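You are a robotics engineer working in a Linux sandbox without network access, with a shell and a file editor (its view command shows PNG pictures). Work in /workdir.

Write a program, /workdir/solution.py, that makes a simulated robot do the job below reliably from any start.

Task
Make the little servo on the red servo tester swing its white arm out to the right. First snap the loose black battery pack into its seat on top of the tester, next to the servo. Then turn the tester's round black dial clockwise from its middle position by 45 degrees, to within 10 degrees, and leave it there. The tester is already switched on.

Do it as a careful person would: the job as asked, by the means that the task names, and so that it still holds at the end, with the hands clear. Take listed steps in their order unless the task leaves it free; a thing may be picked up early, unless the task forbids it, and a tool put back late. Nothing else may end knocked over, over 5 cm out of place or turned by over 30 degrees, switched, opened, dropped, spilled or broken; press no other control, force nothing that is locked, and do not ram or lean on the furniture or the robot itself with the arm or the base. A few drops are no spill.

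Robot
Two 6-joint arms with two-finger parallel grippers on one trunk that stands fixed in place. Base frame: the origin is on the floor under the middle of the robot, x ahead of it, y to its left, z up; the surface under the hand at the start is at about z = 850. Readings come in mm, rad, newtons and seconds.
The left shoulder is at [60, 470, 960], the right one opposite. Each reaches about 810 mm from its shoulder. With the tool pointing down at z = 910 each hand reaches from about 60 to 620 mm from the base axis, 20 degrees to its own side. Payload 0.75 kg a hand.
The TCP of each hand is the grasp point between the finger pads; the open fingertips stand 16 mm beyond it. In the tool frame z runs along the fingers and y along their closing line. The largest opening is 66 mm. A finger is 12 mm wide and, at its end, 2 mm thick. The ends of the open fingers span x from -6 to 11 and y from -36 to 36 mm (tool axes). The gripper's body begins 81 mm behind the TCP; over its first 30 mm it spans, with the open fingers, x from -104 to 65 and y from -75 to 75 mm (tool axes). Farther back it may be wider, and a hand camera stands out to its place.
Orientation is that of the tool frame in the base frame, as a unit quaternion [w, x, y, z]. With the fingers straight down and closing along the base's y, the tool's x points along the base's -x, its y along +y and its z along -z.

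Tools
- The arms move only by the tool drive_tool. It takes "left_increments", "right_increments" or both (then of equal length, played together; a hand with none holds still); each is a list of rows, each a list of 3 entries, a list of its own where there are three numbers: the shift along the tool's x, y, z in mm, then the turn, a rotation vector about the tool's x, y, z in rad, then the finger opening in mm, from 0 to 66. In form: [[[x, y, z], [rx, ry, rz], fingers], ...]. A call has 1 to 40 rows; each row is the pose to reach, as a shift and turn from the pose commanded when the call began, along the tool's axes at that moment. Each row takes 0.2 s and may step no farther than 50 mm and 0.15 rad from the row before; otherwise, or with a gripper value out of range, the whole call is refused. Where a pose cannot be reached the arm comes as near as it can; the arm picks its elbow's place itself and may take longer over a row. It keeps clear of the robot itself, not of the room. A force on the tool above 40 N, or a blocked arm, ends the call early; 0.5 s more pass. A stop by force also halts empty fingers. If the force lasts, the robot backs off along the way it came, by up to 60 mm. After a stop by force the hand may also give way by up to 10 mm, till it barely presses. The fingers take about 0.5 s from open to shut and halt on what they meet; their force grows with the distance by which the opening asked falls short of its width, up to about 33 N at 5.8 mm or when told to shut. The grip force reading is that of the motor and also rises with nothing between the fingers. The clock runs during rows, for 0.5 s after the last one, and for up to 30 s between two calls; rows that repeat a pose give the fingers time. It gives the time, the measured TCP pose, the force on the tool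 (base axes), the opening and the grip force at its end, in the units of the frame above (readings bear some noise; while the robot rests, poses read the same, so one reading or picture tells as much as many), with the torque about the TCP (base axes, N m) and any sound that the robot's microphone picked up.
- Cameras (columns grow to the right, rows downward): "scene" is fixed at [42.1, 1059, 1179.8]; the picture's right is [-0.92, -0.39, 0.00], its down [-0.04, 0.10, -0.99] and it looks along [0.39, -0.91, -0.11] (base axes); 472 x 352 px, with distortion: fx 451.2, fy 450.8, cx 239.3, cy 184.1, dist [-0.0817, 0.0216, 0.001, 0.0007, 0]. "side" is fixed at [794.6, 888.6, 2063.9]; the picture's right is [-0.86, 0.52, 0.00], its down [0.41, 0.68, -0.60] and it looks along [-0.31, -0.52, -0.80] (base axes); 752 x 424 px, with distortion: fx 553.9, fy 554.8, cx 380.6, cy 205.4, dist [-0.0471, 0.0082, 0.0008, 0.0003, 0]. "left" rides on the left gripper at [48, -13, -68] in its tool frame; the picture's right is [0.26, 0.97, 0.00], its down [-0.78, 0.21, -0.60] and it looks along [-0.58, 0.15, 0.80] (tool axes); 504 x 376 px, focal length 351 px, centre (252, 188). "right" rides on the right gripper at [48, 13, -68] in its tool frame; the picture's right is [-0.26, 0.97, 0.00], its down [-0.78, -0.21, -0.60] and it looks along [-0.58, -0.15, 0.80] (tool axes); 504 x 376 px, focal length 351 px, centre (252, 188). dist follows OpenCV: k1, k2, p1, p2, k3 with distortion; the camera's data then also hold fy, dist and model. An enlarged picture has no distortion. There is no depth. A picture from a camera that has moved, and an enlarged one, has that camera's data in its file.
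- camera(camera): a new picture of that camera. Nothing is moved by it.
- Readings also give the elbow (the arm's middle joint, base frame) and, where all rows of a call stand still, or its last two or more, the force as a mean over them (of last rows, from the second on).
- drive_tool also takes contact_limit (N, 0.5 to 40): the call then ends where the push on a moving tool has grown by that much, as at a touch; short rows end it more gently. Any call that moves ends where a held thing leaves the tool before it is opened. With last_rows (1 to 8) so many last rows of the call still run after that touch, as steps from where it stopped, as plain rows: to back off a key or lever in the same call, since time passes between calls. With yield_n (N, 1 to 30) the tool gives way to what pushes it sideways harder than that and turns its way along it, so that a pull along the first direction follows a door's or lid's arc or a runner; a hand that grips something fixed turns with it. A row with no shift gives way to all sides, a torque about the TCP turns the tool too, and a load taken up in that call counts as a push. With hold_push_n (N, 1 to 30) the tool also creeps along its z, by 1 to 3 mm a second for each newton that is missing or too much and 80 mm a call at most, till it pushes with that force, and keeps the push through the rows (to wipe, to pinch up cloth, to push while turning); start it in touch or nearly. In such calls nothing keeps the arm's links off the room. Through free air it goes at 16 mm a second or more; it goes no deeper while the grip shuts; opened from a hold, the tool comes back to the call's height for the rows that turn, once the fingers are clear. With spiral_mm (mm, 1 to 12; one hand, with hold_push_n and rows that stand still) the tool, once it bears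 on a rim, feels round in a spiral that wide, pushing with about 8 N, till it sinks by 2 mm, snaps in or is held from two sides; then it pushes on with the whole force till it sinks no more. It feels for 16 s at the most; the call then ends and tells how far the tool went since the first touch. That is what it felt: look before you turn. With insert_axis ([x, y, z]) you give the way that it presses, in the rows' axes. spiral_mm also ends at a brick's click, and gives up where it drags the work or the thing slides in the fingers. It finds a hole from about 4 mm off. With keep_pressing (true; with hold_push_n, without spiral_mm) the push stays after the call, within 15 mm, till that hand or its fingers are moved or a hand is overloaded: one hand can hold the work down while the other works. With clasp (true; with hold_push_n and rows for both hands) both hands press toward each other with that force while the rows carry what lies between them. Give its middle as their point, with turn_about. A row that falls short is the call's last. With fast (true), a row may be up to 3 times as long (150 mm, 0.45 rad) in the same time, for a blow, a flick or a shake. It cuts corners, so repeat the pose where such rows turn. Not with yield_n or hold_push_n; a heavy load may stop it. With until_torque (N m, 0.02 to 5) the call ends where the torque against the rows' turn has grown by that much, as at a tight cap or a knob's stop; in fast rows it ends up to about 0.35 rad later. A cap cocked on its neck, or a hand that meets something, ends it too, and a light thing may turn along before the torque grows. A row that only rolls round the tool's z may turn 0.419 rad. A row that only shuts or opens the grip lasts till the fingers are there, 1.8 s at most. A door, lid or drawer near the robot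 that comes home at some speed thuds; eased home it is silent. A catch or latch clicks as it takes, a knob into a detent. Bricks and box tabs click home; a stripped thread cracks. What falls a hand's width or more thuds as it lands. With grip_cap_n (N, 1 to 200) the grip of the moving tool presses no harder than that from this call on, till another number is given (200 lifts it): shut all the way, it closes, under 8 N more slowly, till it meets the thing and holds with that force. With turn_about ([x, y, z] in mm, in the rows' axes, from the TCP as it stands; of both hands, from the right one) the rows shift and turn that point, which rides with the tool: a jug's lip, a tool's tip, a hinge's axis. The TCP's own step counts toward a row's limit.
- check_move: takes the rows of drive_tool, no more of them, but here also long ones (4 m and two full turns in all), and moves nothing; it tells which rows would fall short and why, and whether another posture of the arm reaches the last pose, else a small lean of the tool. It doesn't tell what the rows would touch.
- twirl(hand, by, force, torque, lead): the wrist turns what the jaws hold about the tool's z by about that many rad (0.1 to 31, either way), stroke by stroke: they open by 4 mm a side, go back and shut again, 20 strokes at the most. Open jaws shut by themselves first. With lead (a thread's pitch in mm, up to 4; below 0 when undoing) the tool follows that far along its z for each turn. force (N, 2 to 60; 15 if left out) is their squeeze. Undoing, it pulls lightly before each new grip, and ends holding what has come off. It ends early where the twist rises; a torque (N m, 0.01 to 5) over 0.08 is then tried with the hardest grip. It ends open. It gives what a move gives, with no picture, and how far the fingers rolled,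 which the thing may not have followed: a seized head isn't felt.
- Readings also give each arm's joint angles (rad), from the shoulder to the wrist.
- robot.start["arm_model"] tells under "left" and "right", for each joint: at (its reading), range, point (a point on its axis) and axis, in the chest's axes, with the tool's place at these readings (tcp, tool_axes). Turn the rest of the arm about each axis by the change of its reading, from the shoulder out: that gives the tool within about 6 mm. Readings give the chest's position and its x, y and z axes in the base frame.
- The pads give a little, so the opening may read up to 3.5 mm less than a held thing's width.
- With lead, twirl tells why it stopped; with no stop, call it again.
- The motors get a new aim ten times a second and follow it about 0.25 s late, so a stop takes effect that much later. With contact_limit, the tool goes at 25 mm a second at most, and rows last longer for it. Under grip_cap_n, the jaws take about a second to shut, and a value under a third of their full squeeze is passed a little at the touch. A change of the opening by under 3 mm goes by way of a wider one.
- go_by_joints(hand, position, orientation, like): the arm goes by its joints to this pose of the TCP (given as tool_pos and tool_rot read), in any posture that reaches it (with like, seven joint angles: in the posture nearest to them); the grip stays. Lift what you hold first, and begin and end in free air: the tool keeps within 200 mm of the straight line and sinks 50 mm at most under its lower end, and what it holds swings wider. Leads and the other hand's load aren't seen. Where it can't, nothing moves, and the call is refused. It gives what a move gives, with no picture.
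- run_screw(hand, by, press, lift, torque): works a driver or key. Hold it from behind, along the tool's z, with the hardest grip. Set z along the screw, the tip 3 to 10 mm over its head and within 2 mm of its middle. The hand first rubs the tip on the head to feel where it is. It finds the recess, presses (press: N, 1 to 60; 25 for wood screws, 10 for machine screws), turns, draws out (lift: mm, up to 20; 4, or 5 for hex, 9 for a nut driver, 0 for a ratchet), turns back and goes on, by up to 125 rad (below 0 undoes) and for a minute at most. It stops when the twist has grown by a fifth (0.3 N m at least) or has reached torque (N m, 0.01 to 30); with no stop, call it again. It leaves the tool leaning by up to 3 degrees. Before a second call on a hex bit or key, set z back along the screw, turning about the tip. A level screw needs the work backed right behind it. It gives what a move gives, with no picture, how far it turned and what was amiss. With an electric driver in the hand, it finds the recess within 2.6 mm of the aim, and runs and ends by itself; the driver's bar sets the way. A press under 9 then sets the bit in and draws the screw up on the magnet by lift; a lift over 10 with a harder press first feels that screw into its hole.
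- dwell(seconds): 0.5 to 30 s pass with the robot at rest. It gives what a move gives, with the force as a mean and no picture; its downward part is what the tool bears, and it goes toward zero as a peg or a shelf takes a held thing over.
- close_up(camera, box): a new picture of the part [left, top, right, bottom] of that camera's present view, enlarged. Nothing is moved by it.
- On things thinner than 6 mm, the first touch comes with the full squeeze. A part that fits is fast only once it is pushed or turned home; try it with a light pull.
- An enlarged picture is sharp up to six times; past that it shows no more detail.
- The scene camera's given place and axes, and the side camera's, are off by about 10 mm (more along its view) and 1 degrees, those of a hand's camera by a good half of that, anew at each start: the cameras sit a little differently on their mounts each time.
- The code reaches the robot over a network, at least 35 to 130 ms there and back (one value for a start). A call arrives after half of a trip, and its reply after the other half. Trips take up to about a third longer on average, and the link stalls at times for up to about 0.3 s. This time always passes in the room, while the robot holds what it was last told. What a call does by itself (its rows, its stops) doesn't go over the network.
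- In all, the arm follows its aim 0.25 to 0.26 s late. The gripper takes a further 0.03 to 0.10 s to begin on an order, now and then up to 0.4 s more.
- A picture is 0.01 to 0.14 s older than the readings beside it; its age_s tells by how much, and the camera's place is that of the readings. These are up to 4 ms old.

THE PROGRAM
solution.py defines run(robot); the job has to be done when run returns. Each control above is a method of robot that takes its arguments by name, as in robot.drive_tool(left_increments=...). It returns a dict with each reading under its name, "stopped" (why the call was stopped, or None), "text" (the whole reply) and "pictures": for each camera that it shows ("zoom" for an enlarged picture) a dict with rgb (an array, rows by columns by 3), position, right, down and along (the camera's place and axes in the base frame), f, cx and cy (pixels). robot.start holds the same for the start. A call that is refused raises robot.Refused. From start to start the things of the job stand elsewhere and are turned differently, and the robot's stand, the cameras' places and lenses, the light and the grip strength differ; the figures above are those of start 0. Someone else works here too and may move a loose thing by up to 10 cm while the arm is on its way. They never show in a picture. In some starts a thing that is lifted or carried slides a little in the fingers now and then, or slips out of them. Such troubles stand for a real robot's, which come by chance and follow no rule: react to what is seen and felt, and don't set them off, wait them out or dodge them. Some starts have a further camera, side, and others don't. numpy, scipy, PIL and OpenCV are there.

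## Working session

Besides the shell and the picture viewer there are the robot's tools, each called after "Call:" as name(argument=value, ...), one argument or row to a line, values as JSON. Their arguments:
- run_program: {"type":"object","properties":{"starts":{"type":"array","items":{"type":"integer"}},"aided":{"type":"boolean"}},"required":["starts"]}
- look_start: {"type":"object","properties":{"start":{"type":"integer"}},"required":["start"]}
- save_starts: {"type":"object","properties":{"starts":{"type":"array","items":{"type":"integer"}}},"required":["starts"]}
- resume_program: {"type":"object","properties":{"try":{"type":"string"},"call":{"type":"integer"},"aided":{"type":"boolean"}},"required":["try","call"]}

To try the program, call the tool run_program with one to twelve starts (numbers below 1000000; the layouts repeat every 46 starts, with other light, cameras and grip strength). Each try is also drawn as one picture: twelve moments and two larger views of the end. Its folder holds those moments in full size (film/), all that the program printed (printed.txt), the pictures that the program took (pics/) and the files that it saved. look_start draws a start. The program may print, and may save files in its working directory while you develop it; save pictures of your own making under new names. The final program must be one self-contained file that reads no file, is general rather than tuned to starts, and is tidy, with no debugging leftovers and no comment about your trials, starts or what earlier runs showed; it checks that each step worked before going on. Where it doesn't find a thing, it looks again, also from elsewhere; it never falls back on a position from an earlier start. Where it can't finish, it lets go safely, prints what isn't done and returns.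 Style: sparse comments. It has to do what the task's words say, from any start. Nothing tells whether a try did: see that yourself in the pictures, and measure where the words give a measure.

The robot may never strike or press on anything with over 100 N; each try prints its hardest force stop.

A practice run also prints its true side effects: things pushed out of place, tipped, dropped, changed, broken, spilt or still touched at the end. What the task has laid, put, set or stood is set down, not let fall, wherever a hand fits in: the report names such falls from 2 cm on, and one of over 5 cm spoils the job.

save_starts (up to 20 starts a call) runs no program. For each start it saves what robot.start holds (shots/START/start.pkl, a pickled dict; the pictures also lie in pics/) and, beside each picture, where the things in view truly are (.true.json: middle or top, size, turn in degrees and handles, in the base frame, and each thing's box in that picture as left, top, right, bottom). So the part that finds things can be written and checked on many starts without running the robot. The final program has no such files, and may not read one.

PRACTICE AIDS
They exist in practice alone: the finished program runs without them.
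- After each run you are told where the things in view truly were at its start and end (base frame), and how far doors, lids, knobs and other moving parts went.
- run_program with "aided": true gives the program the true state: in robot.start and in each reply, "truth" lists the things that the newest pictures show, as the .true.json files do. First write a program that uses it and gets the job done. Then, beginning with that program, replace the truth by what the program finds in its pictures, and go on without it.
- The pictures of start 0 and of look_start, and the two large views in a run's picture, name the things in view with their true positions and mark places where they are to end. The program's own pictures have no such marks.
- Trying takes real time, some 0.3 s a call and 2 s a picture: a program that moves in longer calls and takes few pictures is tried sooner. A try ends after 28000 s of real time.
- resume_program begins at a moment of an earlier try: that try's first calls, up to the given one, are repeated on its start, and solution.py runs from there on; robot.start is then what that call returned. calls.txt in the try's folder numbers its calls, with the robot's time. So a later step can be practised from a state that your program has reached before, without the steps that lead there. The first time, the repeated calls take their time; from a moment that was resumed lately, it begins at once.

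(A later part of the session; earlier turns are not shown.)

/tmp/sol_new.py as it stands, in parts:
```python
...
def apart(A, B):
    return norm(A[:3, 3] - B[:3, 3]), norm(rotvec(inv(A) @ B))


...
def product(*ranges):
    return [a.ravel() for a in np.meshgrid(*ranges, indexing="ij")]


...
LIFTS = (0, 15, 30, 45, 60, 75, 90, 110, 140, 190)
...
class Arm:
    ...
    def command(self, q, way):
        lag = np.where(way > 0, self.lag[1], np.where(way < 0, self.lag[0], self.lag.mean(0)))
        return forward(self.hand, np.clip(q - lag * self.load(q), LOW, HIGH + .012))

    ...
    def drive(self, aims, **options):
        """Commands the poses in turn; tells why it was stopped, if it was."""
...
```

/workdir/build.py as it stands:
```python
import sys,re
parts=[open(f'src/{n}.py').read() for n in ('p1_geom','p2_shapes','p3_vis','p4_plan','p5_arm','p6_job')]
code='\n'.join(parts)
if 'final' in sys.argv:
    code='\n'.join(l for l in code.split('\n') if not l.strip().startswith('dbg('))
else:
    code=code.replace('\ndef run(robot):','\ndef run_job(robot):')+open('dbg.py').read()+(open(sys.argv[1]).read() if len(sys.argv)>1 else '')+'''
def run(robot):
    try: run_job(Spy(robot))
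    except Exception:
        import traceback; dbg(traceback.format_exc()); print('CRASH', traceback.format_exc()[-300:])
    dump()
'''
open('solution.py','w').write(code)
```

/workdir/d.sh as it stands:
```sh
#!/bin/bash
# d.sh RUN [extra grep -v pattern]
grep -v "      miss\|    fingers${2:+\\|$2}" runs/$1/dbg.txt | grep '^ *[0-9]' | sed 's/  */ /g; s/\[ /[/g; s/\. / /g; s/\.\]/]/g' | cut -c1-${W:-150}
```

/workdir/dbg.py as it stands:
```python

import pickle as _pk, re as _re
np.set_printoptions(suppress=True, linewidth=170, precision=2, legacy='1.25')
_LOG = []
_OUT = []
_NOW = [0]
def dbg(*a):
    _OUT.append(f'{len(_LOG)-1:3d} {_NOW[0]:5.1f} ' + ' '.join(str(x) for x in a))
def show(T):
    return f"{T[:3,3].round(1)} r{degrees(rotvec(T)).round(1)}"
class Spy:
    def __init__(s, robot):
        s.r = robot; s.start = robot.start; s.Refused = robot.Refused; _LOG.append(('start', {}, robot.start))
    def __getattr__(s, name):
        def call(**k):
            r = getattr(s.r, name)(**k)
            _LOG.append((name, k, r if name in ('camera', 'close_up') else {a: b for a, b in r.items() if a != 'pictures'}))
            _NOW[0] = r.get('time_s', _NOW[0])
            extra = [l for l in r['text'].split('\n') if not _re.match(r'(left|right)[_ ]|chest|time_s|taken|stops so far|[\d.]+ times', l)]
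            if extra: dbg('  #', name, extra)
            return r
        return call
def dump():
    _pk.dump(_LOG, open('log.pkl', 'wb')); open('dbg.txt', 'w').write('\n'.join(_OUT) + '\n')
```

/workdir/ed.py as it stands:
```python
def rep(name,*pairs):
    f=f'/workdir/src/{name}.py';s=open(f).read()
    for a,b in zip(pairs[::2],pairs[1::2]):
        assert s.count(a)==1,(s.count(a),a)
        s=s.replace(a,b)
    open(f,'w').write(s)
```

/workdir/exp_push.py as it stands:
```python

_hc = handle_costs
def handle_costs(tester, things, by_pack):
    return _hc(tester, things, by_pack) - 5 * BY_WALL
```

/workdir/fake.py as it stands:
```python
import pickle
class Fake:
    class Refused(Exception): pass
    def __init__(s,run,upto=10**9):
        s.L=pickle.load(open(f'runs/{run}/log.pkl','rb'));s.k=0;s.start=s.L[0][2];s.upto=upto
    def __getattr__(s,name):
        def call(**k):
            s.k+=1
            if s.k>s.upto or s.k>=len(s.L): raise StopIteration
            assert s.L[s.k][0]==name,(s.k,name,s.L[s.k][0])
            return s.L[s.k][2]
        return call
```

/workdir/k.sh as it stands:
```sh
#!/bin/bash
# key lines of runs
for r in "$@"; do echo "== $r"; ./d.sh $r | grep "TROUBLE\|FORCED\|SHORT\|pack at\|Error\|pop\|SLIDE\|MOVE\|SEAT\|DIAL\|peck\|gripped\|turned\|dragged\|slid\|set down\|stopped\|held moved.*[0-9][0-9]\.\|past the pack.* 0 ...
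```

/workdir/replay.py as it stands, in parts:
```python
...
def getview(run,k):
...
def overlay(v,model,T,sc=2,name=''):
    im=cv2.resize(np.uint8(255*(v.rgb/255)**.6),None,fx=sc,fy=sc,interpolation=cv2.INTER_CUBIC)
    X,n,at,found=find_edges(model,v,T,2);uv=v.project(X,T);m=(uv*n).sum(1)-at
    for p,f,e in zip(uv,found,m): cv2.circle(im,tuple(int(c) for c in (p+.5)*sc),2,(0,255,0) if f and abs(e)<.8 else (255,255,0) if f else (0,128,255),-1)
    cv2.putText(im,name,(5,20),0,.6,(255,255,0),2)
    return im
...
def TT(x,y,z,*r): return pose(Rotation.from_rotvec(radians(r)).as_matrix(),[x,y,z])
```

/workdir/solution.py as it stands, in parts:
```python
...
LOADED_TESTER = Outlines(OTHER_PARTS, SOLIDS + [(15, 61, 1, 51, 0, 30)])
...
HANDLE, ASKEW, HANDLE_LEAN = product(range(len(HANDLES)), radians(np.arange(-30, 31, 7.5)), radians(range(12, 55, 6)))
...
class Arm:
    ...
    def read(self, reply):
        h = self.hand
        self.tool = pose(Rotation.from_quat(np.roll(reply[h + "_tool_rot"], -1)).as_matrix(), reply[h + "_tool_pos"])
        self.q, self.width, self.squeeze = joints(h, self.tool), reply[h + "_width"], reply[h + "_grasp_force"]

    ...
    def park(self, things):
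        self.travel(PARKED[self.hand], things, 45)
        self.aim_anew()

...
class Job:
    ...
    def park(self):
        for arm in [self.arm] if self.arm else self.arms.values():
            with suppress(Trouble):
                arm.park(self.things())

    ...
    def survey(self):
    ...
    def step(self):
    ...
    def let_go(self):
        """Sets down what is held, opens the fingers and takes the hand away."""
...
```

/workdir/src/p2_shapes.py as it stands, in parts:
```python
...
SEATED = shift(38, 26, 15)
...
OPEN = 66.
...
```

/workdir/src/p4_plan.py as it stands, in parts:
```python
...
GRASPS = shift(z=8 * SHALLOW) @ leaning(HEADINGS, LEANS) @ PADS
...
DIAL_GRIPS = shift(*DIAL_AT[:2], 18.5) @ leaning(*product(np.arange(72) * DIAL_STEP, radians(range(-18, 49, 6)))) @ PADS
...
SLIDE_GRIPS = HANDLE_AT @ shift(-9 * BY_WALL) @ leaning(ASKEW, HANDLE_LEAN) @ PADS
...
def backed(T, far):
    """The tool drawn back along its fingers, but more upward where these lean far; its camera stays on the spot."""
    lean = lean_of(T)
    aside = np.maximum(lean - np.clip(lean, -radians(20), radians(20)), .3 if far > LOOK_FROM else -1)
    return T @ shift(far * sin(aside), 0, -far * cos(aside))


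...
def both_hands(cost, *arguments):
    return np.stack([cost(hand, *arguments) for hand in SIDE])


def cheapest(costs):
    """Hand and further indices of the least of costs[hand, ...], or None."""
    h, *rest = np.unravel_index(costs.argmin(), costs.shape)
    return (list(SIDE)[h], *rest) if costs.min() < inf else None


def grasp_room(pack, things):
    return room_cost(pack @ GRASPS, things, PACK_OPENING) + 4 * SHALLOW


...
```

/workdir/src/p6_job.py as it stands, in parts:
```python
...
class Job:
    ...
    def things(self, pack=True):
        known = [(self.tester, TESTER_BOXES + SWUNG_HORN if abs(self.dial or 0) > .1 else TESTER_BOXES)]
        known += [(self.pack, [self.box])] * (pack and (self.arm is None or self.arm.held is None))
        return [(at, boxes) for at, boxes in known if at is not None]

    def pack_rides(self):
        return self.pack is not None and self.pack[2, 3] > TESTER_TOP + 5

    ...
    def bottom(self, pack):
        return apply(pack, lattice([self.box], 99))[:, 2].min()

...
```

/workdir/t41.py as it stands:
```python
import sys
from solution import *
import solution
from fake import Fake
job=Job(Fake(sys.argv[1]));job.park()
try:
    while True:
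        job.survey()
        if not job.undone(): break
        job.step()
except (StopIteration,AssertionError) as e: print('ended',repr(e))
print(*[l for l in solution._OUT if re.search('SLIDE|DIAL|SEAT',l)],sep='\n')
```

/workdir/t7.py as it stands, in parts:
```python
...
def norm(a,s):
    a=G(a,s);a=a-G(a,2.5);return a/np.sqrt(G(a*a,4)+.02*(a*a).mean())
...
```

```bash
cd /workdir && ./k.sh 028_start311 028_start188 028_start199; W=140 ./d.sh 028_start199 "label\|boxes\|mark\|None\|in seat\|tester at" | sed -n '/^1[4-9][0-9] /,$p' | head -40
```

```text
== 028_start311
11 pack at [453.7 3.8 865 ] r[-0 -0 -90.1] up|11 MOVE PACK left 7 [420 0 865] r[0 0 0] False|20 gripped 47.3 20.6 off [1.8 -1.3 0.2]|27 set down [0.2 -0.6 -1.9]|36 pack at [418 -9.8 865 ] r[0 0 -0.5] up|36 SEAT ('left', 40) 0.1|51 gripped 43.3 21.7 off [-0.2 -0.3 0.9]|59 peck [0 0] [-0.7 0.6 5.5] r[0.4 0.1 -0 ] -> [-0.2 1.5 2.5] r[0.8 0 -0.2] False|64 peck [1.2 -0.8] [1.9 -0.9 3.7] r[0.2 -0 0.2] -> [2.1 0.6 -0.5] r[0.6 -0.4 0.2] True|72 SLIDE ('left', 466) [1.8 40 0 ]|79 gripped servo 43.2 20.9|81 'heard: pop']|82 TROUBLE Trouble('the pack has come loose')|91 pack at [598.3 203.2 895 ] r[0 0 106.8] up|91 MOVE PACK left 29 [500 200 865] r[0 0 75] False|98 gripped 47.3 21.7 off [0 -0.3 3 ]|104 set down [-1.4 -0.6 0.3]|113 pack at [502.7 199.6 865 ] r[0 0 75.4] up|113 SEAT ('left', 29) 0.1|127 gripped 47.4 21.2 off [-0.1 -0.8 0.2]|134 peck [0 0] [-0.1 -0.2 7 ] r[-0.2 0.3 -0.3] -> [1.8 -0.1 2.3] r[0.4 -0.5 -0.3] True|142 SLIDE ('left', 394) [25.8 8.1 0 ]|149 gripped servo 47.2 20.2|151 slid [2.5 1.3 0.1]|156 dragged [17.7 27.1 0 ]|160 DIAL ('left', 3, 454) -45|168 gripped dial 22.5 12.6 off [3.7 -1 -0.2]|169 turned -34 -> 33.7|177 DIAL ('left', 3, 454) -15|185 gripped dial 22.3 10.8 off [3.4 0 -1.2]|186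 turned -17 -> 46.2|194 SLIDE ('left', 83) [-28.4 -15.5 0 ]|202 gripped servo 57.0 21.5|203 slid [3.4 -2.9 -4.9]|207 dragged [7.2 7 0 ]|
== 028_start188
11 pack at [452.4 -77.2 865 ] r[-0 -0 -92.5] up|11 SLIDE ('left', 150) [-3.5 -59.9 0 ]|21 gripped servo 54.1 17.1|22 slid [1.1 -0.5 -1 ]|26 dragged [-2 -60.1 0 ]|31 pack at [445 -100.1 865 ] r[-0 -0 -90.6] up|31 MOVE PACK right 29 [420 -80 865] r[0 0 180] False|40 gripped 47.6 28.8 off [-1.1 -0.5 -0.2]|47 set down [-0.3 0.2 -3.3]|58 pack at [415.4 -89.2 865 ] r[-0 -0 -178.4] up|58 SEAT ('left', 21) 1.4|73 gripped 43.3 28.9 off [-1.6 2.4 0.2]|75 held moved [-1.4 2.1 -16.5]|81 peck [0 0] [0.3 -0.2 3.1] r[-0.3 -0.2 0 ] -> [0.2 -0.8 2.6] r[-0.5 -0.4 0.2] False|83 TROUBLE OutOfReach("a pose is out of the left arm's reach")|88 set down [-1.4 1.4 -1.5]|97 pack at [416.9 -89.1 865 ] r[-0 -0 -176.5] up|97 SEAT ('left', 21) 1.4|113 gripped 43.2 29.1 off [0 2.1 1 ]|121 peck [0 0] [-0.3 0.2 2.5] r[-0.3 -0.1 0.2] -> [0.8 0.2 -0.5] r[-0.4 -0.3 0.4] True|129 DIAL ('left', 9, 345) -45|137 gripped dial 22.5 10.2 off [2.4 2.1 1 ]|138 turned -46 -> 46.6|146 DIAL ('left', 1, 128) 7|155 gripped dial 23.3 11.1 off [1.9 -1.6 -0.9]|156 turned 9 -> 43.5|164 SLIDE ('left', 611) [-11.8 50.2 0 ]|172 gripped servo 66.1 0.0|173 slid [-3 2.7 0.1]|177 dragged [16.6 -14.7 -0 ]|
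== 028_start199
11 pack at [456.1 -259.9 865 ] r[0 0 -88.4] up|11 SLIDE ('right', 35) [-1.1 53.8 0 ]|19 gripped servo 19.9 22.1|20 slid [-1.5 8 -4.2]|25 dragged [-6.4 42.4 0 ]|30 pack at [448.9 -254.3 865 ] r[0 0 -87.3] up|30 MOVE PACK right 7 [380 -120 865] r[0 0 0] False|37 gripped 47.3 22.2 off [-1.2 0.7 1.3]|40 'stopped in row 9 (right hand): the held thing left the tool; the commanded pose is now the measured one']|41 TROUBLE Trouble('the pack slipped out of the fingers')|50 pack at [450.2 -243.9 865 ] r[0 0 -81.2] up|50 SLIDE ('right', 34) [18.1 6.8 0 ]|57 gripped servo 20.1 22.1|58 slid [-3.8 4.7 -3 ]|63 dragged [5.5 41.6 0 ]|68 pack at [441.2 -237.3 865 ] r[0 0 -79.3] up|68 MOVE PACK right 7 [340 -160 865] r[0 0 0] False|75 gripped 47.5 22.1 off [-1.5 1.1 1.7]|81 set down [-0.7 1.1 -0.4]|90 pack at [345.6 -172.3 865 ] r[0 0 -1.2] up|90 SEAT ('left', 43) 2.9|107 gripped 43.4 21.2 off [1 -2.3 3.6]|115 peck [0 0] [0.3 0.9 2.8] r[0.5 -0.1 0.1] -> [-0.6 2 -0.8] r[0.9 0.6 0.7] True|123 DIAL ('right', 4, 46) -45|133 gripped dial 23.7 11.2 off [1.3 -0 1.2]|134 turned -34 -> 33.4|142 DIAL ('right', 1, 34) -9|146 TROUBLE Trouble('the tester is not where it was')|153 DIAL ('right', 1, 34) -9|161 gripped dial 23.1 9.8 off [1.5 -0.4 0.5]|162 turned -11 -> 46.5|170 SLIDE ('left', 757) [-4.3 -41.7 0 ]|174 TROUBLE Trouble('no free way for the left arm')|178 SLIDE ('left', 757) [-4.3 -41.7 0 ]|180 TROUBLE Trouble('no free way for the left arm')|187 SLIDE ('left', 757) [-4.3 -41.7 0 ]|189 TROUBLE Trouble('no free way for the left arm')|196 SLIDE ('left', 757) [-4.3 -41.7 0 ]|198 TROUBLE Trouble('no free way for the left arm')|202 SLIDE ('left', 757) [-4.3 -41.7 0 ]|204 TROUBLE Trouble('no free way for the left arm')|211 SLIDE ('left', 757) [-4.3 -41.7 0 ]|213 TROUBLE Trouble('no free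 way for the left arm')|220 SLIDE ('left', 757) [-4.3 -41.7 0 ]|222 TROUBLE OutOfReach('the left hand finds no grip within reach')|
140 320.6 tester [592.1 -60.4 869.5] r[-3.9 1.1 67.3] 0.82 193
142 320.6 dial 36.1
142 320.6 DIAL ('right', 1, 34) -9
144 325.7 tester [582.7 -49.1 870.8] r[-2.8 0.4 68.6] 0.69 117
144 325.7 close right 80 34 0.5 jump [-6.6 1.5 -9.2] r[-1.9 1.8 1.4] q [0.41 0.72 0.91 0.65 1.11 2.03]
146 328.3 tester [581.3 -46.2 872.3] r[-2.3 0.1 68.8] 0.45 59
146 328.3 TROUBLE Trouble('the tester is not where it was')
151 337.4 tester [591.8 -60.8 869.8] r[-3.8 1.1 67.4] 0.82 192
153 337.4 dial 35.6
153 337.4 DIAL ('right', 1, 34) -9
155 342.6 tester [583.1 -49 870.8] r[-2.8 0.4 68.6] 0.72 121
155 342.6 close right 80 34 0.5 jump [-5.9 1.5 -9.2] r[-1.9 1.8 1.2] q [0.41 0.73 0.9 0.64 1.12 2.04]
157 345.1 tester [581.4 -47.1 872 ] r[-2.5 0.5 68.9] 0.49 67
157 345.1 close right 32 34 0.5 jump [1.2 2.3 1.3] r[0.2 -0.1 0.3] q [0.44 0.78 0.95 0.63 1.02 1.96]
158 345.1 dial 35.5
161 351.3 gripped dial 23.1 9.8 off [1.5 -0.4 0.5] r[0.1 0.3 -0.3]
162 353.4 turned -11 -> 46.5
168 362.5 tester [592.9 -60.2 870 ] r[-4 1 67.9] 0.83 196
170 362.5 dial 47.1
170 362.5 SLIDE ('left', 757) [-4.3 -41.7 0 ] r[-0 0 1.6]
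174 380.9 tester [590.6 -40 875.1] r[1.5 0.4 67.2] 0.84 48
174 380.9 close left 80 757 -2.1 jump [4.7 -2.2 -4.9] r[1.4 -0.5 -0.7] q [0.95 0.64 1.16 -0.54 0.76 -2.3 ]
174 380.9 TROUBLE Trouble('no free way for the left arm')
176 384.5 tester [586.4 -37.8 872.8] r[1.9 0.5 67.3] 0.83 204
178 384.5 dial 46.7
178 384.5 SLIDE ('left', 757) [-4.3 -41.7 0 ] r[-0 0 1.6]
180 389.8 tester [590.5 -40 875.3] r[1.5 0.3 67.2] 0.85 51
180 389.8 close left 80 757 -2.0 jump [2.2 3 -4.7] r[1.4 -0.5 -0.2] q [0.94 0.65 1.15 -0.52 0.76 -2.32]
180 389.8 TROUBLE Trouble('no free way for the left arm')
185 397.8 tester [586.3 -38 873 ] r[1.8 0.4 67.4] 0.83 204
187 397.8 dial 47.2
187 397.8 SLIDE ('left', 757) [-4.3 -41.7 0 ] r[-0 0 1.6]
189 402.8 tester [590.2 -40.1 875.9] r[1.5 0.2 67.2] 0.88 52
189 402.8 close left 80 757 -2.0 jump [2.3 2.9 -4.1] r[1.3 -0.7 -0.1] q [0.94 0.64 1.15 -0.52 0.76 -2.33]
189 402.8 TROUBLE Trouble('no free way for the left arm')
194 410.8 tester [586.3 -37.6 873.2] r[1.8 0.4 67.3] 0.83 206
196 410.8 dial 47.1
196 410.8 SLIDE ('left', 757) [-4.3 -41.7 0 ] r[-0 0 1.6]
198 415.8 tester [590.2 -40 875.3] r[1.5 0.4 67.1] 0.85 52
198 415.8 close left 80 757 -2.0 jump [2.2 2.6 -4.7] r[1.4 -0.5 -0.2] q [0.94 0.64 1.15 -0.52 0.76 -2.33]
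```

```bash
cd /workdir && cat > t42.py <<'E'
import sys
from solution import *
import solution
from fake import Fake
job=Job(Fake('028_start199',174));job.park()
oc=solution.clearance;rec=[]
def cl(T,things,points):
    g=oc(T,things,points);rec.append(g);return g
solution.clearance=cl
try:
    while True:
        try: job.survey();job.step()
        except Trouble as t:
            print(job.link.robot.k,t)
            if job.link.robot.k>=174: break
            job.let_go()
except StopIteration: pass
for g in rec[-16:]: print(np.round(g,1))
k=757;print(HANDLE[k],degrees(HANDLE_LEAN[k]))
E
python3 t42.py; cat > t43.py <<'E'
exec(open('replay.py').read())
v,_=getview('028_start199',146);T=TT(581.3,-46.2,872.3,-2.3,.1,68.8)
cv2.imwrite('v/a.png',overlay(v,LOADED_TESTER,T)[...,::-1])
E
python3 t43.py; grep -h "     tester \[" runs/02[3-8]*/dbg.txt | awk '{m=$(NF-1);n=$NF; if (m<0.6 || n<45) print m, n}' | sort -n | tr '\n' ';'
```

```text
41 the pack slipped out of the fingers
146 the tester is not where it was
174 no free way for the left arm
[-0.8  0.1 -0.1 -1.  -1.3 -0.8 -2.2 -1.7  0.7  0.3  0.4  0.7  0.1 -0.5 -2.  -1.7  2.3  1.6  1.6  1.7  1.9  2.   2.2  2.1  4.3  4.   4.   4.1  3.8  3.5  3.4  3.5  5.7
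  5.7  5.7  5.5  1.8 -0.6 -1.1 -2.6  4.3  4.   4.   3.6  1.8 -2.  -2.3 -3.3  2.3  1.6  1.6  0.6 -0.4 -2.  -2.3 -1.7  0.7  0.3  0.4 -1.5 -2.9 -2.7 -3.  -2.5 -0.8 -0.8
 -2.  -1.5 -4.3 -2.7 -3.  -1.7 -1.1 -0.5 -0.3 -0.8 -1.5 -2.4 -3.4 -3.6  0.5  0.7 -0.1 -0.8 -1.4 -0.4  0.4  1.2  1.6  0.9  1.   1.   1.1  1.3  1.7  1.9  2.1  2.5  2.3
  2.2  2.   1.9  1.8  1.9  2.   2.   2.1  2.5  3.2  4.   4.9  5.   2.1  4.4  5.8  6.1  5.7  5.4  5.4  5.5  4.2  3.6  3.6  3.7  3.1  2.6  2.5  2.6  1.8  0.8  0.7  0.9
  1.2  1.4  1.7  2.   0.1 -0.5 -0.3  0.2  0.7  0.4 -0.2 -0.8 -0.8  0.1 -0.1 -1.  -1.3 -0.8 -0.3  0.1  0.7  0.3  0.4  0.7  0.1 -0.5 -0.3 -0.   2.3  1.6  1.6  1.7  1.9
  2.   2.2  2.1  4.3  4.   4.   4.1  3.8  3.5  3.4  3.5  5.7  5.7  5.7  5.7  5.8  5.8  5.8  5.8  4.3  4.   4.   4.1  3.8  3.5  3.4  3.5  2.3  1.6  1.6  1.7  1.9  2.
  2.2  2.1  0.7  0.3  0.4  0.7  0.1 -0.5 -0.3 -0.  -0.8  0.1 -0.1 -1.  -1.3 -0.8 -0.3  0.1  0.1 -0.5 -0.3  0.2  0.7  0.4 -0.2 -0.8  1.8  0.8  0.7  0.9  1.2  1.4  1.7
  2.   2.1  2.8  3.2  3.4  3.1  2.6  2.5  2.6  1.7  1.1  0.9  0.9  1.1  1.2  1.3  0.4 -1.1 -1.3 -1.3 -1.  -1.2 -1.2 -1.2 -1.2 -1.1 -3.3 -2.9 -1.5 -3.5 -2.4 -3.1 -3.2
 -1.1 -3.3 -2.9 -1.5 -4.3 -2.4 -3.4 -3.6 -1.1 -3.3 -2.9 -1.5 -4.3 -2.7 -3.  -0.7  0.1 -0.5 -0.3 -1.5 -4.3 -2.7 -3.  -2.3]
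[  3.3   3.    3.5   4.3   4.3   3.    0.1  -1.8   0.3   0.9   2.6   3.5   1.3   0.1   0.1  -1.2  -0.3   0.5   1.8   2.1   1.   -0.4  -0.   -0.5  -1.2  -0.7  -0.6  -1.7
  -1.4  -0.6  -1.4  -1.2  -2.4  -3.2  -3.2  -2.2  -1.4  -0.6  -2.3  -3.3  -3.6  -3.4  -2.8  -2.2  -1.4  -0.6  -2.3  -3.5  -3.6  -3.4  -2.8  -2.2  -1.4  -1.6  -2.3  -3.5
  -3.6  -3.4  -2.8  -2.2  -1.4  -1.6  -2.   -2.2  -3.6  -3.4  -2.8  -2.4  -1.9  -1.6  -2.   -2.2   4.8   4.6   4.5   4.3   4.3   4.4   4.5   4.7   4.    4.    4.    4.
   4.    4.    4.    4.    0.2   1.8   2.5   3.4   4.3   4.3   4.2   4.2  -1.1  -0.2   0.1  -0.6  -0.    1.    2.1   3.3  -1.1  -0.2   0.1  -0.6  -1.2  -1.6  -2.   -1.1
  -1.1  -0.2   0.1  -0.6  -1.2  -1.6  -2.   -2.2  -3.5  -3.1  -2.2  -1.   -1.2  -1.6  -2.   -2.2  -3.6  -3.4  -2.8  -2.2  -1.4  -1.6  -2.   -2.2  -3.6  -3.4  -2.8  -2.2
  -1.5  -2.   -2.4  -2.4  -7.4  -7.4  -7.3  -7.2  -7.5  -7.7  -7.9 -17.4  -3.4  -3.4  -3.4  -3.6  -3.9  -4.1  -4.3 -17.4  -0.5   0.2   0.9   0.4   0.1  -0.2  -2.9 -17.4
   4.5   5.3   5.2   4.8   4.4   4.1  -2.9 -17.4   9.7  10.3   9.8   9.3   8.9   8.7  -2.9 -17.4   4.5   5.3   5.2   4.8   4.4   4.1  -2.9 -17.4  -0.5   0.2   0.9   0.4
   0.1  -0.2  -2.9 -17.4  -3.4  -3.4  -3.4  -3.6  -3.9  -4.1  -4.3 -17.4  -7.4  -7.4  -7.3  -7.2  -7.5  -7.7  -7.9 -17.4  -7.4  -7.4  -7.3  -7.2  -7.5  -7.7  -7.9 -17.4
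  -3.4  -3.4  -3.4  -3.6  -3.9  -4.1  -4.3 -17.4  -0.5   0.2   0.9   0.4   0.1  -0.2  -2.9 -17.4   4.5   5.3   5.2   4.8   4.4   4.1  -2.9 -17.4   9.7  10.3   9.8   9.3
   8.9   8.7  -2.9 -17.4   4.5   5.3   5.2   4.8   4.4   4.1  -2.9 -17.4  -0.5   0.2   0.9   0.4   0.1  -0.2  -2.9 -17.4  -3.4  -3.4  -3.4  -3.6  -3.9  -4.1  -4.3 -17.4
  -7.4  -7.4  -7.3  -7.2  -7.5  -7.7  -7.9 -17.4  -7.4  -7.4  -7.3  -7.2  -7.5  -7.7  -7.9 -17.4  -3.4  -3.4  -3.4  -3.6  -3.9  -4.1  -4.3 -17.4  -0.5   0.2   0.9   0.4
   0.1  -0.2  -2.9 -17.4   4.5   5.3   5.2   4.8   4.4   4.1  -2.9 -17.4   9.7  10.3   9.8   9.3   8.9   8.7  -2.9 -17.4   4.5   5.3   5.2   4.8   4.4   4.1  -2.9 -17.4
  -0.5   0.2   0.9   0.4   0.1  -0.2  -2.9 -17.4  -4.2  -3.4  -3.4  -3.6  -3.9  -4.1  -4.3 -17.4  -7.4  -7.4  -7.3  -7.2  -7.5  -7.7  -7.9 -17.4  -9.5  -7.4  -7.3  -7.2
  -7.5  -7.7  -7.9 -17.4  -5.5  -3.8  -3.4  -3.6  -3.9  -4.1  -4.3 -17.4  -1.4   0.2   0.9   0.4   0.1  -0.2  -2.9 -17.4   4.5   5.3   5.2   4.8   4.4   4.1  -2.9 -17.4
   4.    8.8   9.8   9.3   8.9   8.7  -2.9 -17.4  -0.2   4.5   5.2   4.8   4.4   4.1  -2.9 -17.4  -0.7   0.2   0.9   0.4   0.1  -0.2  -2.9 -17.4  -3.4  -3.4  -3.4  -3.6
  -3.9  -4.1  -4.3 -17.4  -7.4  -7.4  -7.3  -7.2  -7.5  -7.7  -7.9 -17.4]
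[ 7.5  5.2  3.8  3.   2.4  2.4  2.6  2.9  3.3  1.8  1.6  2.1  1.4  1.1  0.9  0.7 -0.2 -1.1 -1.1 -1.2 -1.4 -1.3 -0.6  0.  -2.  -1.4 -1.9 -1.9 -2.  -2.1 -2.2 -2.3 -2.
 -2.6 -2.5 -2.9 -3.2 -3.2 -3.2 -2.9 -3.2 -2.9 -3.  -3.5 -3.7 -3.6 -3.2 -2.9 -3.4 -3.1 -3.  -3.5 -3.7 -3.6 -3.2 -2.9 -3.4 -3.1 -3.1 -3.6 -3.8 -3.8 -3.4 -3.1 -3.5 -3.2
 -3.1 -3.6 -3.8 -3.6 -3.2 -3.1 11.  11.1 10.7 10.4 10.2 10.2 10.4 10.7 10.1 11.1 11.1 10.9 10.7 10.5 10.5 10.7  5.9  7.2  7.3  6.9  6.5  6.3  6.4  6.7  1.6  2.9  3.
  2.6  2.2  2.1  2.5  3.3 -2.8 -1.4 -1.3 -1.5 -0.6  0.4  1.1  0.6 -3.4 -3.1 -2.5 -1.6 -1.9 -2.5 -2.5 -1.8 -3.4 -3.1 -3.  -3.5 -3.7 -3.2 -2.5 -2.  -3.5 -3.2 -3.  -3.5
 -3.7 -3.2 -2.6 -2.1 -3.5 -3.2 -3.1 -3.6 -3.8 -3.3 -2.6 -2.9 -1.6  0.2  1.6  3.2  4.   4.3  4.5  1.4  1.6  4.6  5.6  6.2  6.9  7.2  7.2  1.4  6.6  8.5  8.9  9.1  9.4
 10.  10.7  1.4 11.2 12.6 12.9 12.9 13.  13.4 13.9  1.4 15.6 17.  17.3 17.1 17.2 17.4 15.9  1.4 11.2 12.6 12.9 12.9 13.  13.4 13.9  1.4  7.2  8.5  8.9  9.1  9.4 10.
 10.7  1.4  4.1  5.1  5.6  6.2  6.9  7.2  7.2  1.4  3.5  3.8  4.3  4.1  4.1  4.3  4.5  1.4  3.5  3.8  4.3  4.1  4.1  4.3  4.5  1.4  4.1  5.1  5.6  6.2  6.9  7.2  7.2
  1.4  7.2  8.5  8.9  9.1  9.4 10.  10.7  1.4 11.2 12.6 12.9 12.9 13.  13.4 13.9  1.4 15.6 17.  17.3 17.1 17.2 17.4 15.9  1.4 11.2 12.6 12.9 12.9 13.  13.4 13.9  1.4
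  7.2  8.5  8.9  9.1  9.4 10.  10.7  1.4  4.1  5.1  5.6  6.2  6.9  7.2  7.2  1.4  3.5  3.8  4.3  4.1  4.1  4.3  4.5  1.4  3.5  3.8  4.3  4.1  4.1  4.3  4.5  1.4  4.1
  5.1  5.6  6.2  6.9  7.2  7.2  1.4  7.2  8.5  8.9  9.1  9.4 10.  10.7  1.4 11.2 12.6 12.9 12.9 13.  13.4 13.9  1.4 15.6 17.  17.3 17.1 17.2 17.4 15.9  1.4 11.2 12.6
 12.9 12.9 13.  13.4 13.9  1.4  7.2  8.5  8.9  9.1  9.4 10.  10.7  1.4  4.1  5.1  5.6  6.2  6.9  7.2  7.2  1.4 -0.2  3.   4.3  4.1  4.1  4.3  4.5  1.4 -3.2  0.   2.1
  3.6  3.4  3.2  3.1  1.4  1.7  5.   5.6  6.2  6.9  7.2  7.   1.4  6.8  8.5  8.9  9.1  9.4 10.  10.7  1.4 11.2 12.6 12.9 12.9 13.  13.4 13.9  1.4  9.4 15.2 17.3 17.1
 17.2 17.4 15.9  1.4  5.1 10.9 12.9 12.9 13.  13.4 13.9  1.4  1.1  6.7  8.9  9.1  9.4 10.  10.7  1.4 -0.2  2.7  5.6  6.2  6.9  7.2  7.2  1.4 -0.2  0.2  2.5  4.1  4.1
  4.3  4.5  1.4]
[197.4 198.3 200.6 204.3 209.3 214.  220.1 227.6 235.2 243.8 253.4 264.  266.7 267.4 268.2 269.1 270.1 271.3 272.2 273.1 274.1 275.2 276.3 277.4 278.5 279.5 280.5 281.4
 282.1 282.7 283.2 283.5]
[282.6 278.8 274.8 270.6 266.1 261.5 256.7 251.7 246.6 241.4 236.  230.6 225.  219.5 213.5 207.5 201.5 195.4 189.2 183.  176.7 170.5 164.2 157.9 151.6 145.2 130.1 113.3
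  98.5  87.   77.8  61.3  49.5  43.1  39.2]
24.0
[42.5 31.2 25.8 25. ]
[42.5 32.2 25.1 21.2 25. ]
[42.5 33.8 25.8 19.1 21.  25. ]
[42.5 35.9 29.5 23.5 18.6 25. ]
[42.5 47.8 42.7 38.1 34.2 20.  18.6 25. ]
[42.5 49.3 58.2 53.7 49.5 45.6 30.5 18.3 18.5 25. ]
[42.5 54.2 69.2 65.1 61.4 58.2 38.5 21.3 17.1 25. ]
[42.5 53.9 68.6 85.2 82.7 80.4 78.3 76.4 55.2 36.1 19.6 16.5 25. ]
[ 42.5  51.9  64.5  78.9  94.8 111.7 109.8 108.  106.4 104.9  84.9  65.2  46.3  29.5  15.6  15.9  25. ]
[ 42.5  49.3  59.1  70.7  84.   98.2 113.  128.1 143.3 158.6 149.2 128.7 108.2  87.8  67.7  48.2  30.8  16.4  15.9  25. ]
10 42.0
0.06 14;0.07 15;0.07 16;0.09 16;0.09 26;0.09 8;0.1 19;0.12 29;0.13 10;0.13 15;0.14 10;0.15 30;0.17 28;0.17 37;0.17 39;0.18 18;0.18 39;0.19 27;0.19 35;0.19 52;0.21 40;0.21 45;0.23 40;0.23 46;0.24 48;0.24 50;0.29 68;0.36 39;0.45 59;0.49 67;0.5 166;0.51 192;0.53 64;0.54 63;0.54 68;0.55 32;0.55 69;0.56 99;0.57 71;0.57 96;0.58 110;0.58 76;0.58 82;0.59 82;0.74 39;0.75 44;0.76 44;0.8 41;0.82 42;0.84 32;0.84 42;0.88 36;
```

View /workdir/v/a.png

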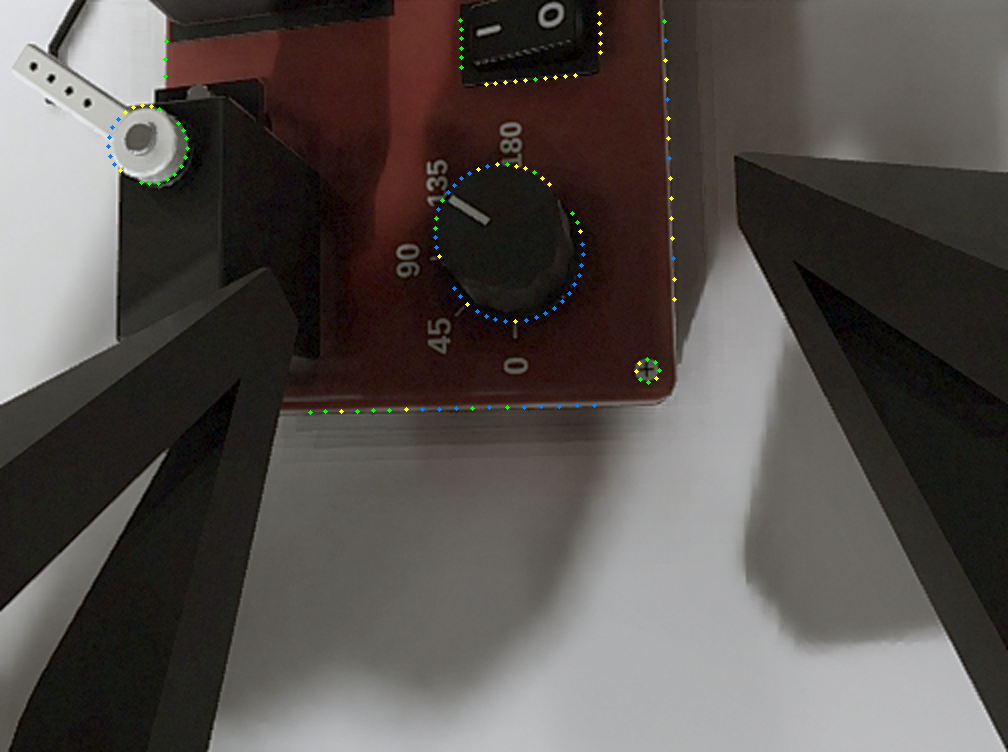

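```bash
cd /workdir && grep -B1 -A1 "0.36 39$" runs/02[3-8]*/dbg.txt | cut -c1-150; python3 - <<'E'
from ed import rep
rep('p3_vis','''    sure = fits.mean() > .42 and fits.sum() > 60 or near is not None and fits.mean() > .55 and fits.sum() > 30
''','''    least = 1 if near is None else .35 if apart(T, near)[0] < 8 else .55
    sure = fits.mean() > .42 and fits.sum() > 60 or fits.mean() > least and fits.sum() > 30
''')
rep('p5_arm','''        for lift, via in [(lift, via) for lift in LIFTS for via in [ends[1]] + detours * (lift > 40)]:
''','''        ways = [(lift, via) for lift in LIFTS for via in [ends[1]] + detours * (lift > 40)]
        for share, (lift, via) in itertools.product((1, .6), ways):
''','''            if (gaps > np.minimum(room, np.minimum(gaps[0] + gone / 8, gaps[-1] + (gone[-1] - gone) / 8)) - 2).all():
''','''            wanted = np.minimum(gaps[0] + gone / 8, gaps[-1] + (gone[-1] - gone) / 8).clip(max=room)
            if (gaps > np.minimum(wanted, share * wanted) - 2).all():
''','''        self.opening, self.held = OPEN, None
''','''        self.opening, self.held = OPEN, None
        self.goal, self.failed = None, []
''','''    def park(self, things):
''','''    def distrust(self, T):
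        """Extra cost of the tool poses that are like ones at which this hand has failed more than once."""
        times = sum(norm((T - failed) * [50, 50, 50, 1], axis=(-2, -1)) < 35 for failed in self.failed)
        return np.zeros(len(T)) + 5 * np.maximum(times - 1, 0)

    def park(self, things):
''','''        self.held = None
        self.drive([self.command(self.q, 0)])
''','''        self.held = self.goal = None
        self.drive([self.command(self.q, 0)])
''')
rep('p6_job','''    def use(self, hand):
''','''    def distrust(self, T):
        return np.stack([arm.distrust(T) for arm in self.arms.values()])

    def use(self, hand):
''','''            cost = costs(at) + (0 if k is None else norm(grips - grips[k], axis=(1, 2)).clip(0, 1) * 3)
''','''            cost = costs(at) + arm.distrust(known @ grips)
            cost += 0 if k is None else 3 * norm(grips - grips[k], axis=(1, 2)).clip(0, 1)
''','''            k = cost.argmin()
            far = next''','''            k = cost.argmin()
            arm.goal = known @ grips[k]
            far = next''','''backed(known @ grips[k], more)''','''backed(arm.goal, more)''',
'''        arm.held, self.way_back = inv(arm.tool) @ pack, (arm.tool, self.bottom(pack))
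''','''        arm.held, arm.goal, self.way_back = inv(arm.tool) @ pack, None, (arm.tool, self.bottom(pack))
''','''        picks = grasp_room(self.pack, self.things(False)) + both_hands(arm_cost, self.pack @ GRASPS, self.margin)
        if self.label == "up":
            wishes = both_hands(seat_costs, self.tester, self.margin)
''','''        picks = grasp_room(self.pack, self.things(False)) + both_hands(arm_cost, self.pack @ GRASPS, self.margin)
        picks += self.distrust(self.pack @ GRASPS)
        if self.label == "up":
            wishes = both_hands(seat_costs, self.tester, self.margin) + self.distrust(self.tester @ SEATED @ GRASPS)
''','''            best = cheapest(room + both_hands(slide_costs, self.tester, move, self.margin / 2))
''','''            best = cheapest(room + distrust + both_hands(slide_costs, self.tester, move, self.margin / 2))
''','''        if not self.pack_rides():
            obstacles =''','''        distrust = self.distrust(self.tester @ SLIDE_GRIPS)
        if not self.pack_rides():
            obstacles =''','''        best = cheapest(both_hands(stroke_costs, self.tester, angle, self.margin))
''','''        distrust = self.distrust(self.tester @ DIAL_GRIPS)
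        best = cheapest(both_hands(stroke_costs, self.tester, angle, self.margin) + distrust[:, None])
''','''        if not (arm := self.arm):
            return
''','''        if not (arm := self.arm):
            return
        if arm.goal is not None:
            arm.failed.append(arm.goal)
            arm.goal = None
''')
E
python3 build.py exp_push.py; python3 t41.py 025_start93
```

```text
runs/025_start126/dbg.txt- 10  31.2     fingers [ 7.65  0.85 -2.5 ] 0.61
runs/025_start126/dbg.txt: 10  31.2     tester [604.4 -64.  859.1] r[-7.5  5.5 53. ] 0.36 39
runs/025_start126/dbg.txt- 10  31.2     boxes 0.91 [ 505. -211.] 23; 0.62 [ 504. -219.] 15;
 -1   0.0 SLIDE ('left', 59) [-58.7 -23.6   0. ] r[-0.  0. 28.]
 -1   0.0 SLIDE ('left', 35) [-11.5   4.4   0. ] r[-0.  -0.  -0.3]
 -1   0.0 SEAT ('left', 8) 1.8
 -1   0.0 DIAL ('left', 8, 104) -45
 -1   0.0 SLIDE ('left', 151) [ 73.4 -18.2   0. ] r[ -0.   -0.  -28.2]
```

Call:
run_program(
  starts=[245,150,185,158],
)

```text
start 245: the program ran to its end; ended at 318 s after 144 calls; force stops 0; side effects: none; picture: runs/029_start245/film.png
truly, at the start (base frame, mm): servo tester middle [627.0, -69.0, 884.0], turned 67.0 degrees; servo angle dial middle [634.0, -113.0, 889.0], turned to -0.0 degrees (shut -90.0, open 90.0); jumper wire middle [506.0, 28.0, 852.0], turned 50.0 degrees; jumper wire middle [528.0, 152.0, 852.0], turned -55.0 degrees; battery pack middle [450.0, -250.0, 865.0], turned -90.0 degrees; practice board middle [570.0, 90.0, 858.0], turned -86.0 degrees; servo horn middle [585.0, -82.0, 921.0], turned to -0.0 degrees (shut -92.0, open 92.0); flux brush middle [538.0, 225.0, 866.0], turned -32.0 degrees; jumper wire middle [569.0, 179.0, 852.0], turned -15.0 degrees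; alcohol dispenser dish middle [550.0, 300.0, 950.0], slid to -0.0 (shut 0.0, open 7.0); alcohol dispenser middle [550.0, 300.0, 894.0], turned -90.0 degrees; three-way terminal block middle [628.0, 115.0, 857.0], turned -62.0 degrees; servo tester switch middle [655.0, -74.0, 882.0], turned to 12.0 degrees (shut -12.0, open 12.0); sweep button middle [669.0, -41.0, 883.0], slid to -0.0 (shut 0.0, open 3.0)
truly, at the end (base frame, mm): servo tester middle [626.0, -63.0, 884.0], turned 67.0 degrees; servo angle dial middle [634.0, -107.0, 889.0], turned to 43.4 degrees (shut -90.0, open 90.0); alcohol dispenser dish middle [550.0, 300.0, 950.0], slid to -0.0 (shut 0.0, open 7.0); vise crank middle [540.0, 533.0, 886.0], turned to 0.0 degrees (shut 0.0, open 3960.0); printed block middle [555.0, 422.0, 863.0], turned -66.0 degrees; alcohol dispenser middle [550.0, 300.0, 894.0], turned -90.0 degrees; scrap cup middle [550.0, 670.0, 880.0], turned -90.0 degrees; flux brush middle [538.0, 225.0, 866.0], turned -32.0 degrees; vise jaw middle [630.0, 535.0, 885.0], slid to 0.0 (shut 0.0, open 44.0)
truly, parts that move: servo angle dial turns from -90 (shut) to 90 (open) degrees: -0 at the start, -0 to 43.4 on the way, 43.4 at the end; servo horn turns from -92 (shut) to 92 (open) degrees: -0 at the start, -0 to 42.9 on the way, 42.9 at the end; alcohol dispenser dish slides from 0 (shut) to 7 (open) mm: -0 at the start, -0 to -0 on the way, -0 at the end; servo tester switch turns from -12 (shut) to 12 (open) degrees: 12 at the start, 12 to 12 on the way, 12 at the end; sweep button slides from 0 (shut) to 3 (open) mm: -0 at the start, -0 to -0 on the way, -0 at the end; vise crank turns from 0 (shut) to 3960 (open) degrees: 0 at the start, 0 to 0 on the way, 0 at the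 end; vise jaw slides from 0 (shut) to 44 (open) mm: 0 at the start, 0 to 0 on the way, 0 at the end; soldering station switch turns from -12 (shut) to 12 (open) degrees: -12 at the start, -12 to -12 on the way, -12 at the end
Setback: the tester is not where it was
Done.

start 150: the program ran to its end; ended at 432 s after 205 calls; force stops 7, the hardest at 40 N; side effects: none; picture: runs/029_start150/film.png
truly, at the start (base frame, mm): servo tester middle [633.0, -85.0, 884.0], turned 40.0 degrees; servo angle dial middle [619.0, -128.0, 889.0], turned to -0.0 degrees (shut -90.0, open 90.0); battery pack middle [450.0, -250.0, 865.0], turned -90.0 degrees; scrap cup middle [550.0, 670.0, 880.0], turned -90.0 degrees; vise crank middle [540.0, 533.0, 886.0], turned to 0.0 degrees (shut 0.0, open 3960.0); servo horn middle [590.0, -77.0, 921.0], turned to -0.0 degrees (shut -92.0, open 92.0); tare key middle [538.0, 853.0, 869.0], slid to -0.0 (shut 0.0, open 2.0); vise jaw middle [630.0, 535.0, 885.0], slid to 0.0 (shut 0.0, open 44.0); parts dish middle [645.0, 750.0, 867.0], turned -90.0 degrees; printed block middle [555.0, 422.0, 863.0], turned -66.0 degrees; small vise middle [645.0, 535.0, 876.0], turned -90.0 degrees; jumper wire middle [506.0, 28.0, 852.0], turned 50.0 degrees; servo tester switch middle [656.0, -102.0, 882.0], turned to 12.0 degrees (shut -12.0, open 12.0); potentiometer middle [696.0, 624.0, 861.0], turned 40.0 degrees; parts scale middle [600.0, 900.0, 861.0], turned -90.0 degrees; sweep button middle [683.0, -79.0, 883.0], slid to -0.0 (shut 0.0, open 3.0)
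truly, at the end (base frame, mm): servo tester middle [624.0, -77.0, 884.0], turned 41.0 degrees; servo angle dial middle [611.0, -120.0, 889.0], turned to 45.9 degrees (shut -90.0, open 90.0); alcohol dispenser dish middle [550.0, 300.0, 950.0], slid to -0.0 (shut 0.0, open 7.0); vise crank middle [540.0, 533.0, 886.0], turned to 0.0 degrees (shut 0.0, open 3960.0); printed block middle [555.0, 422.0, 863.0], turned -66.0 degrees; alcohol dispenser middle [550.0, 300.0, 894.0], turned -90.0 degrees; scrap cup middle [550.0, 670.0, 880.0], turned -90.0 degrees; vise jaw middle [630.0, 535.0, 885.0], slid to 0.0 (shut 0.0, open 44.0); flux brush middle [538.0, 225.0, 866.0], turned -32.0 degrees
truly, parts that move: servo angle dial turns from -90 (shut) to 90 (open) degrees: -0 at the start, -0 to 46.2 on the way, 45.9 at the end; vise crank turns from 0 (shut) to 3960 (open) degrees: 0 at the start, 0 to 0 on the way, 0 at the end; servo horn turns from -92 (shut) to 92 (open) degrees: -0 at the start, -0 to 46 on the way, 46 at the end; tare key slides from 0 (shut) to 2 (open) mm: -0 at the start, -0 to -0 on the way, -0 at the end; vise jaw slides from 0 (shut) to 44 (open) mm: 0 at the start, 0 to 0 on the way, 0 at the end; servo tester switch turns from -12 (shut) to 12 (open) degrees: 12 at the start, 12 to 12 on the way, 12 at the end; sweep button slides from 0 (shut) to 3 (open) mm: -0 at the start, -0 to -0 on the way, -0 at the end; alcohol dispenser dish slides from 0 (shut) to 7 (open) mm: -0 at the start, -0 to -0 on the way, -0 at the end
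Setback: the pack slipped out of the fingers
Setback: stopped in row 3 (left hand): the force on the tool passed its limit a
Done.

start 185: the program ran to its end; ended at 243 s after 119 calls; force stops 1, the hardest at 40 N; side effects: none; picture: runs/029_start185/film.png
truly, at the start (base frame, mm): servo tester middle [704.0, 179.0, 884.0], turned -43.0 degrees; servo angle dial middle [660.0, 187.0, 889.0], turned to -0.0 degrees (shut -90.0, open 90.0); battery pack middle [500.0, 50.0, 865.0], turned -90.0 degrees; jumper wire middle [556.0, 328.0, 852.0], turned 50.0 degrees; practice board middle [620.0, 390.0, 858.0], turned -86.0 degrees; servo horn middle [706.0, 223.0, 921.0], turned to -0.0 degrees (shut -92.0, open 92.0); servo tester switch middle [689.0, 154.0, 882.0], turned to 12.0 degrees (shut -12.0, open 12.0); flux brush middle [588.0, 525.0, 866.0], turned -32.0 degrees; jumper wire middle [619.0, 479.0, 852.0], turned -15.0 degrees
truly, at the end (base frame, mm): servo tester middle [699.0, 176.0, 884.0], turned -45.0 degrees; servo angle dial middle [655.0, 185.0, 889.0], turned to 42.6 degrees (shut -90.0, open 90.0); alcohol dispenser dish middle [600.0, 600.0, 950.0], slid to -0.0 (shut 0.0, open 7.0); flux brush middle [588.0, 525.0, 866.0], turned -32.0 degrees; jumper wire middle [556.0, 328.0, 852.0], turned 50.0 degrees; alcohol dispenser middle [600.0, 600.0, 894.0], turned -90.0 degrees; practice board middle [620.0, 390.0, 858.0], turned -86.0 degrees; jumper wire middle [619.0, 479.0, 852.0], turned -15.0 degrees
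truly, parts that move: servo angle dial turns from -90 (shut) to 90 (open) degrees: -0 at the start, -0.1 to 42.6 on the way, 42.6 at the end; servo horn turns from -92 (shut) to 92 (open) degrees: -0 at the start, -0 to 42.1 on the way, 42.1 at the end; servo tester switch turns from -12 (shut) to 12 (open) degrees: 12 at the start, 12 to 12 on the way, 12 at the end; alcohol dispenser dish slides from 0 (shut) to 7 (open) mm: -0 at the start, -0 to -0 on the way, -0 at the end; sweep button slides from 0 (shut) to 3 (open) mm: -0 at the start, -0 to -0 on the way, -0 at the end; soldering station switch turns from -12 (shut) to 12 (open) degrees: -12 at the start, -12 to -12 on the way, -12 at the end; temperature dial turns from -120 (shut) to 120 (open) degrees: -60 at the start, -60 to -60 on the way, -60 at the end
Done.

start 158: the program ran to its end; ended at 268 s after 133 calls; force stops 0; side effects: none; picture: runs/029_start158/film.png
truly, at the start (base frame, mm): servo tester middle [616.0, -81.0, 884.0], turned 135.0 degrees; servo angle dial middle [660.0, -91.0, 889.0], turned to -0.0 degrees (shut -90.0, open 90.0); battery pack middle [450.0, -150.0, 865.0], turned -90.0 degrees; jumper wire middle [506.0, 128.0, 852.0], turned 50.0 degrees; servo horn middle [612.0, -125.0, 921.0], turned to -0.0 degrees (shut -92.0, open 92.0); practice board middle [570.0, 190.0, 858.0], turned -86.0 degrees; jumper wire middle [528.0, 252.0, 852.0], turned -55.0 degrees; sweep button middle [606.0, -31.0, 883.0], slid to -0.0 (shut 0.0, open 3.0); servo tester switch middle [632.0, -57.0, 882.0], turned to 12.0 degrees (shut -12.0, open 12.0); flux brush middle [538.0, 325.0, 866.0], turned -32.0 degrees; jumper wire middle [569.0, 279.0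, 852.0], turned -15.0 degrees; alcohol dispenser dish middle [550.0, 400.0, 950.0], slid to -0.0 (shut 0.0, open 7.0); three-way terminal block middle [628.0, 215.0, 857.0], turned -62.0 degrees
truly, at the end (base frame, mm): servo tester middle [614.0, -88.0, 884.0], turned 134.0 degrees; servo angle dial middle [657.0, -99.0, 889.0], turned to 46.0 degrees (shut -90.0, open 90.0); alcohol dispenser dish middle [550.0, 400.0, 950.0], slid to -0.0 (shut 0.0, open 7.0); alcohol dispenser middle [550.0, 400.0, 894.0], turned -90.0 degrees; printed block middle [555.0, 522.0, 863.0], turned -66.0 degrees; flux brush middle [538.0, 325.0, 866.0], turned -32.0 degrees; vise crank middle [540.0, 633.0, 886.0], turned to 0.0 degrees (shut 0.0, open 3960.0); jumper wire middle [528.0, 252.0, 852.0], turned -55.0 degrees; jumper wire middle [569.0, 279.0, 852.0], turned -15.0 degrees
truly, parts that move: servo angle dial turns from -90 (shut) to 90 (open) degrees: -0 at the start, -0 to 46.2 on the way, 46 at the end; servo horn turns from -92 (shut) to 92 (open) degrees: -0 at the start, -0 to 46 on the way, 46 at the end; sweep button slides from 0 (shut) to 3 (open) mm: -0 at the start, -0 to -0 on the way, -0 at the end; servo tester switch turns from -12 (shut) to 12 (open) degrees: 12 at the start, 12 to 12 on the way, 12 at the end; alcohol dispenser dish slides from 0 (shut) to 7 (open) mm: -0 at the start, -0 to -0 on the way, -0 at the end; vise crank turns from 0 (shut) to 3960 (open) degrees: 0 at the start, 0 to 0 on the way, 0 at the end; relays drawer slides from 0 (shut) to 118 (open) mm: 0 at the start, 0 to 0 on the way, 0 at the end; fifth-lowest-row far-left drawer slides from 0 (shut) to 118 (open) mm: 0 at the start, 0 to 0 on the way, 0 at the end
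Done.
```

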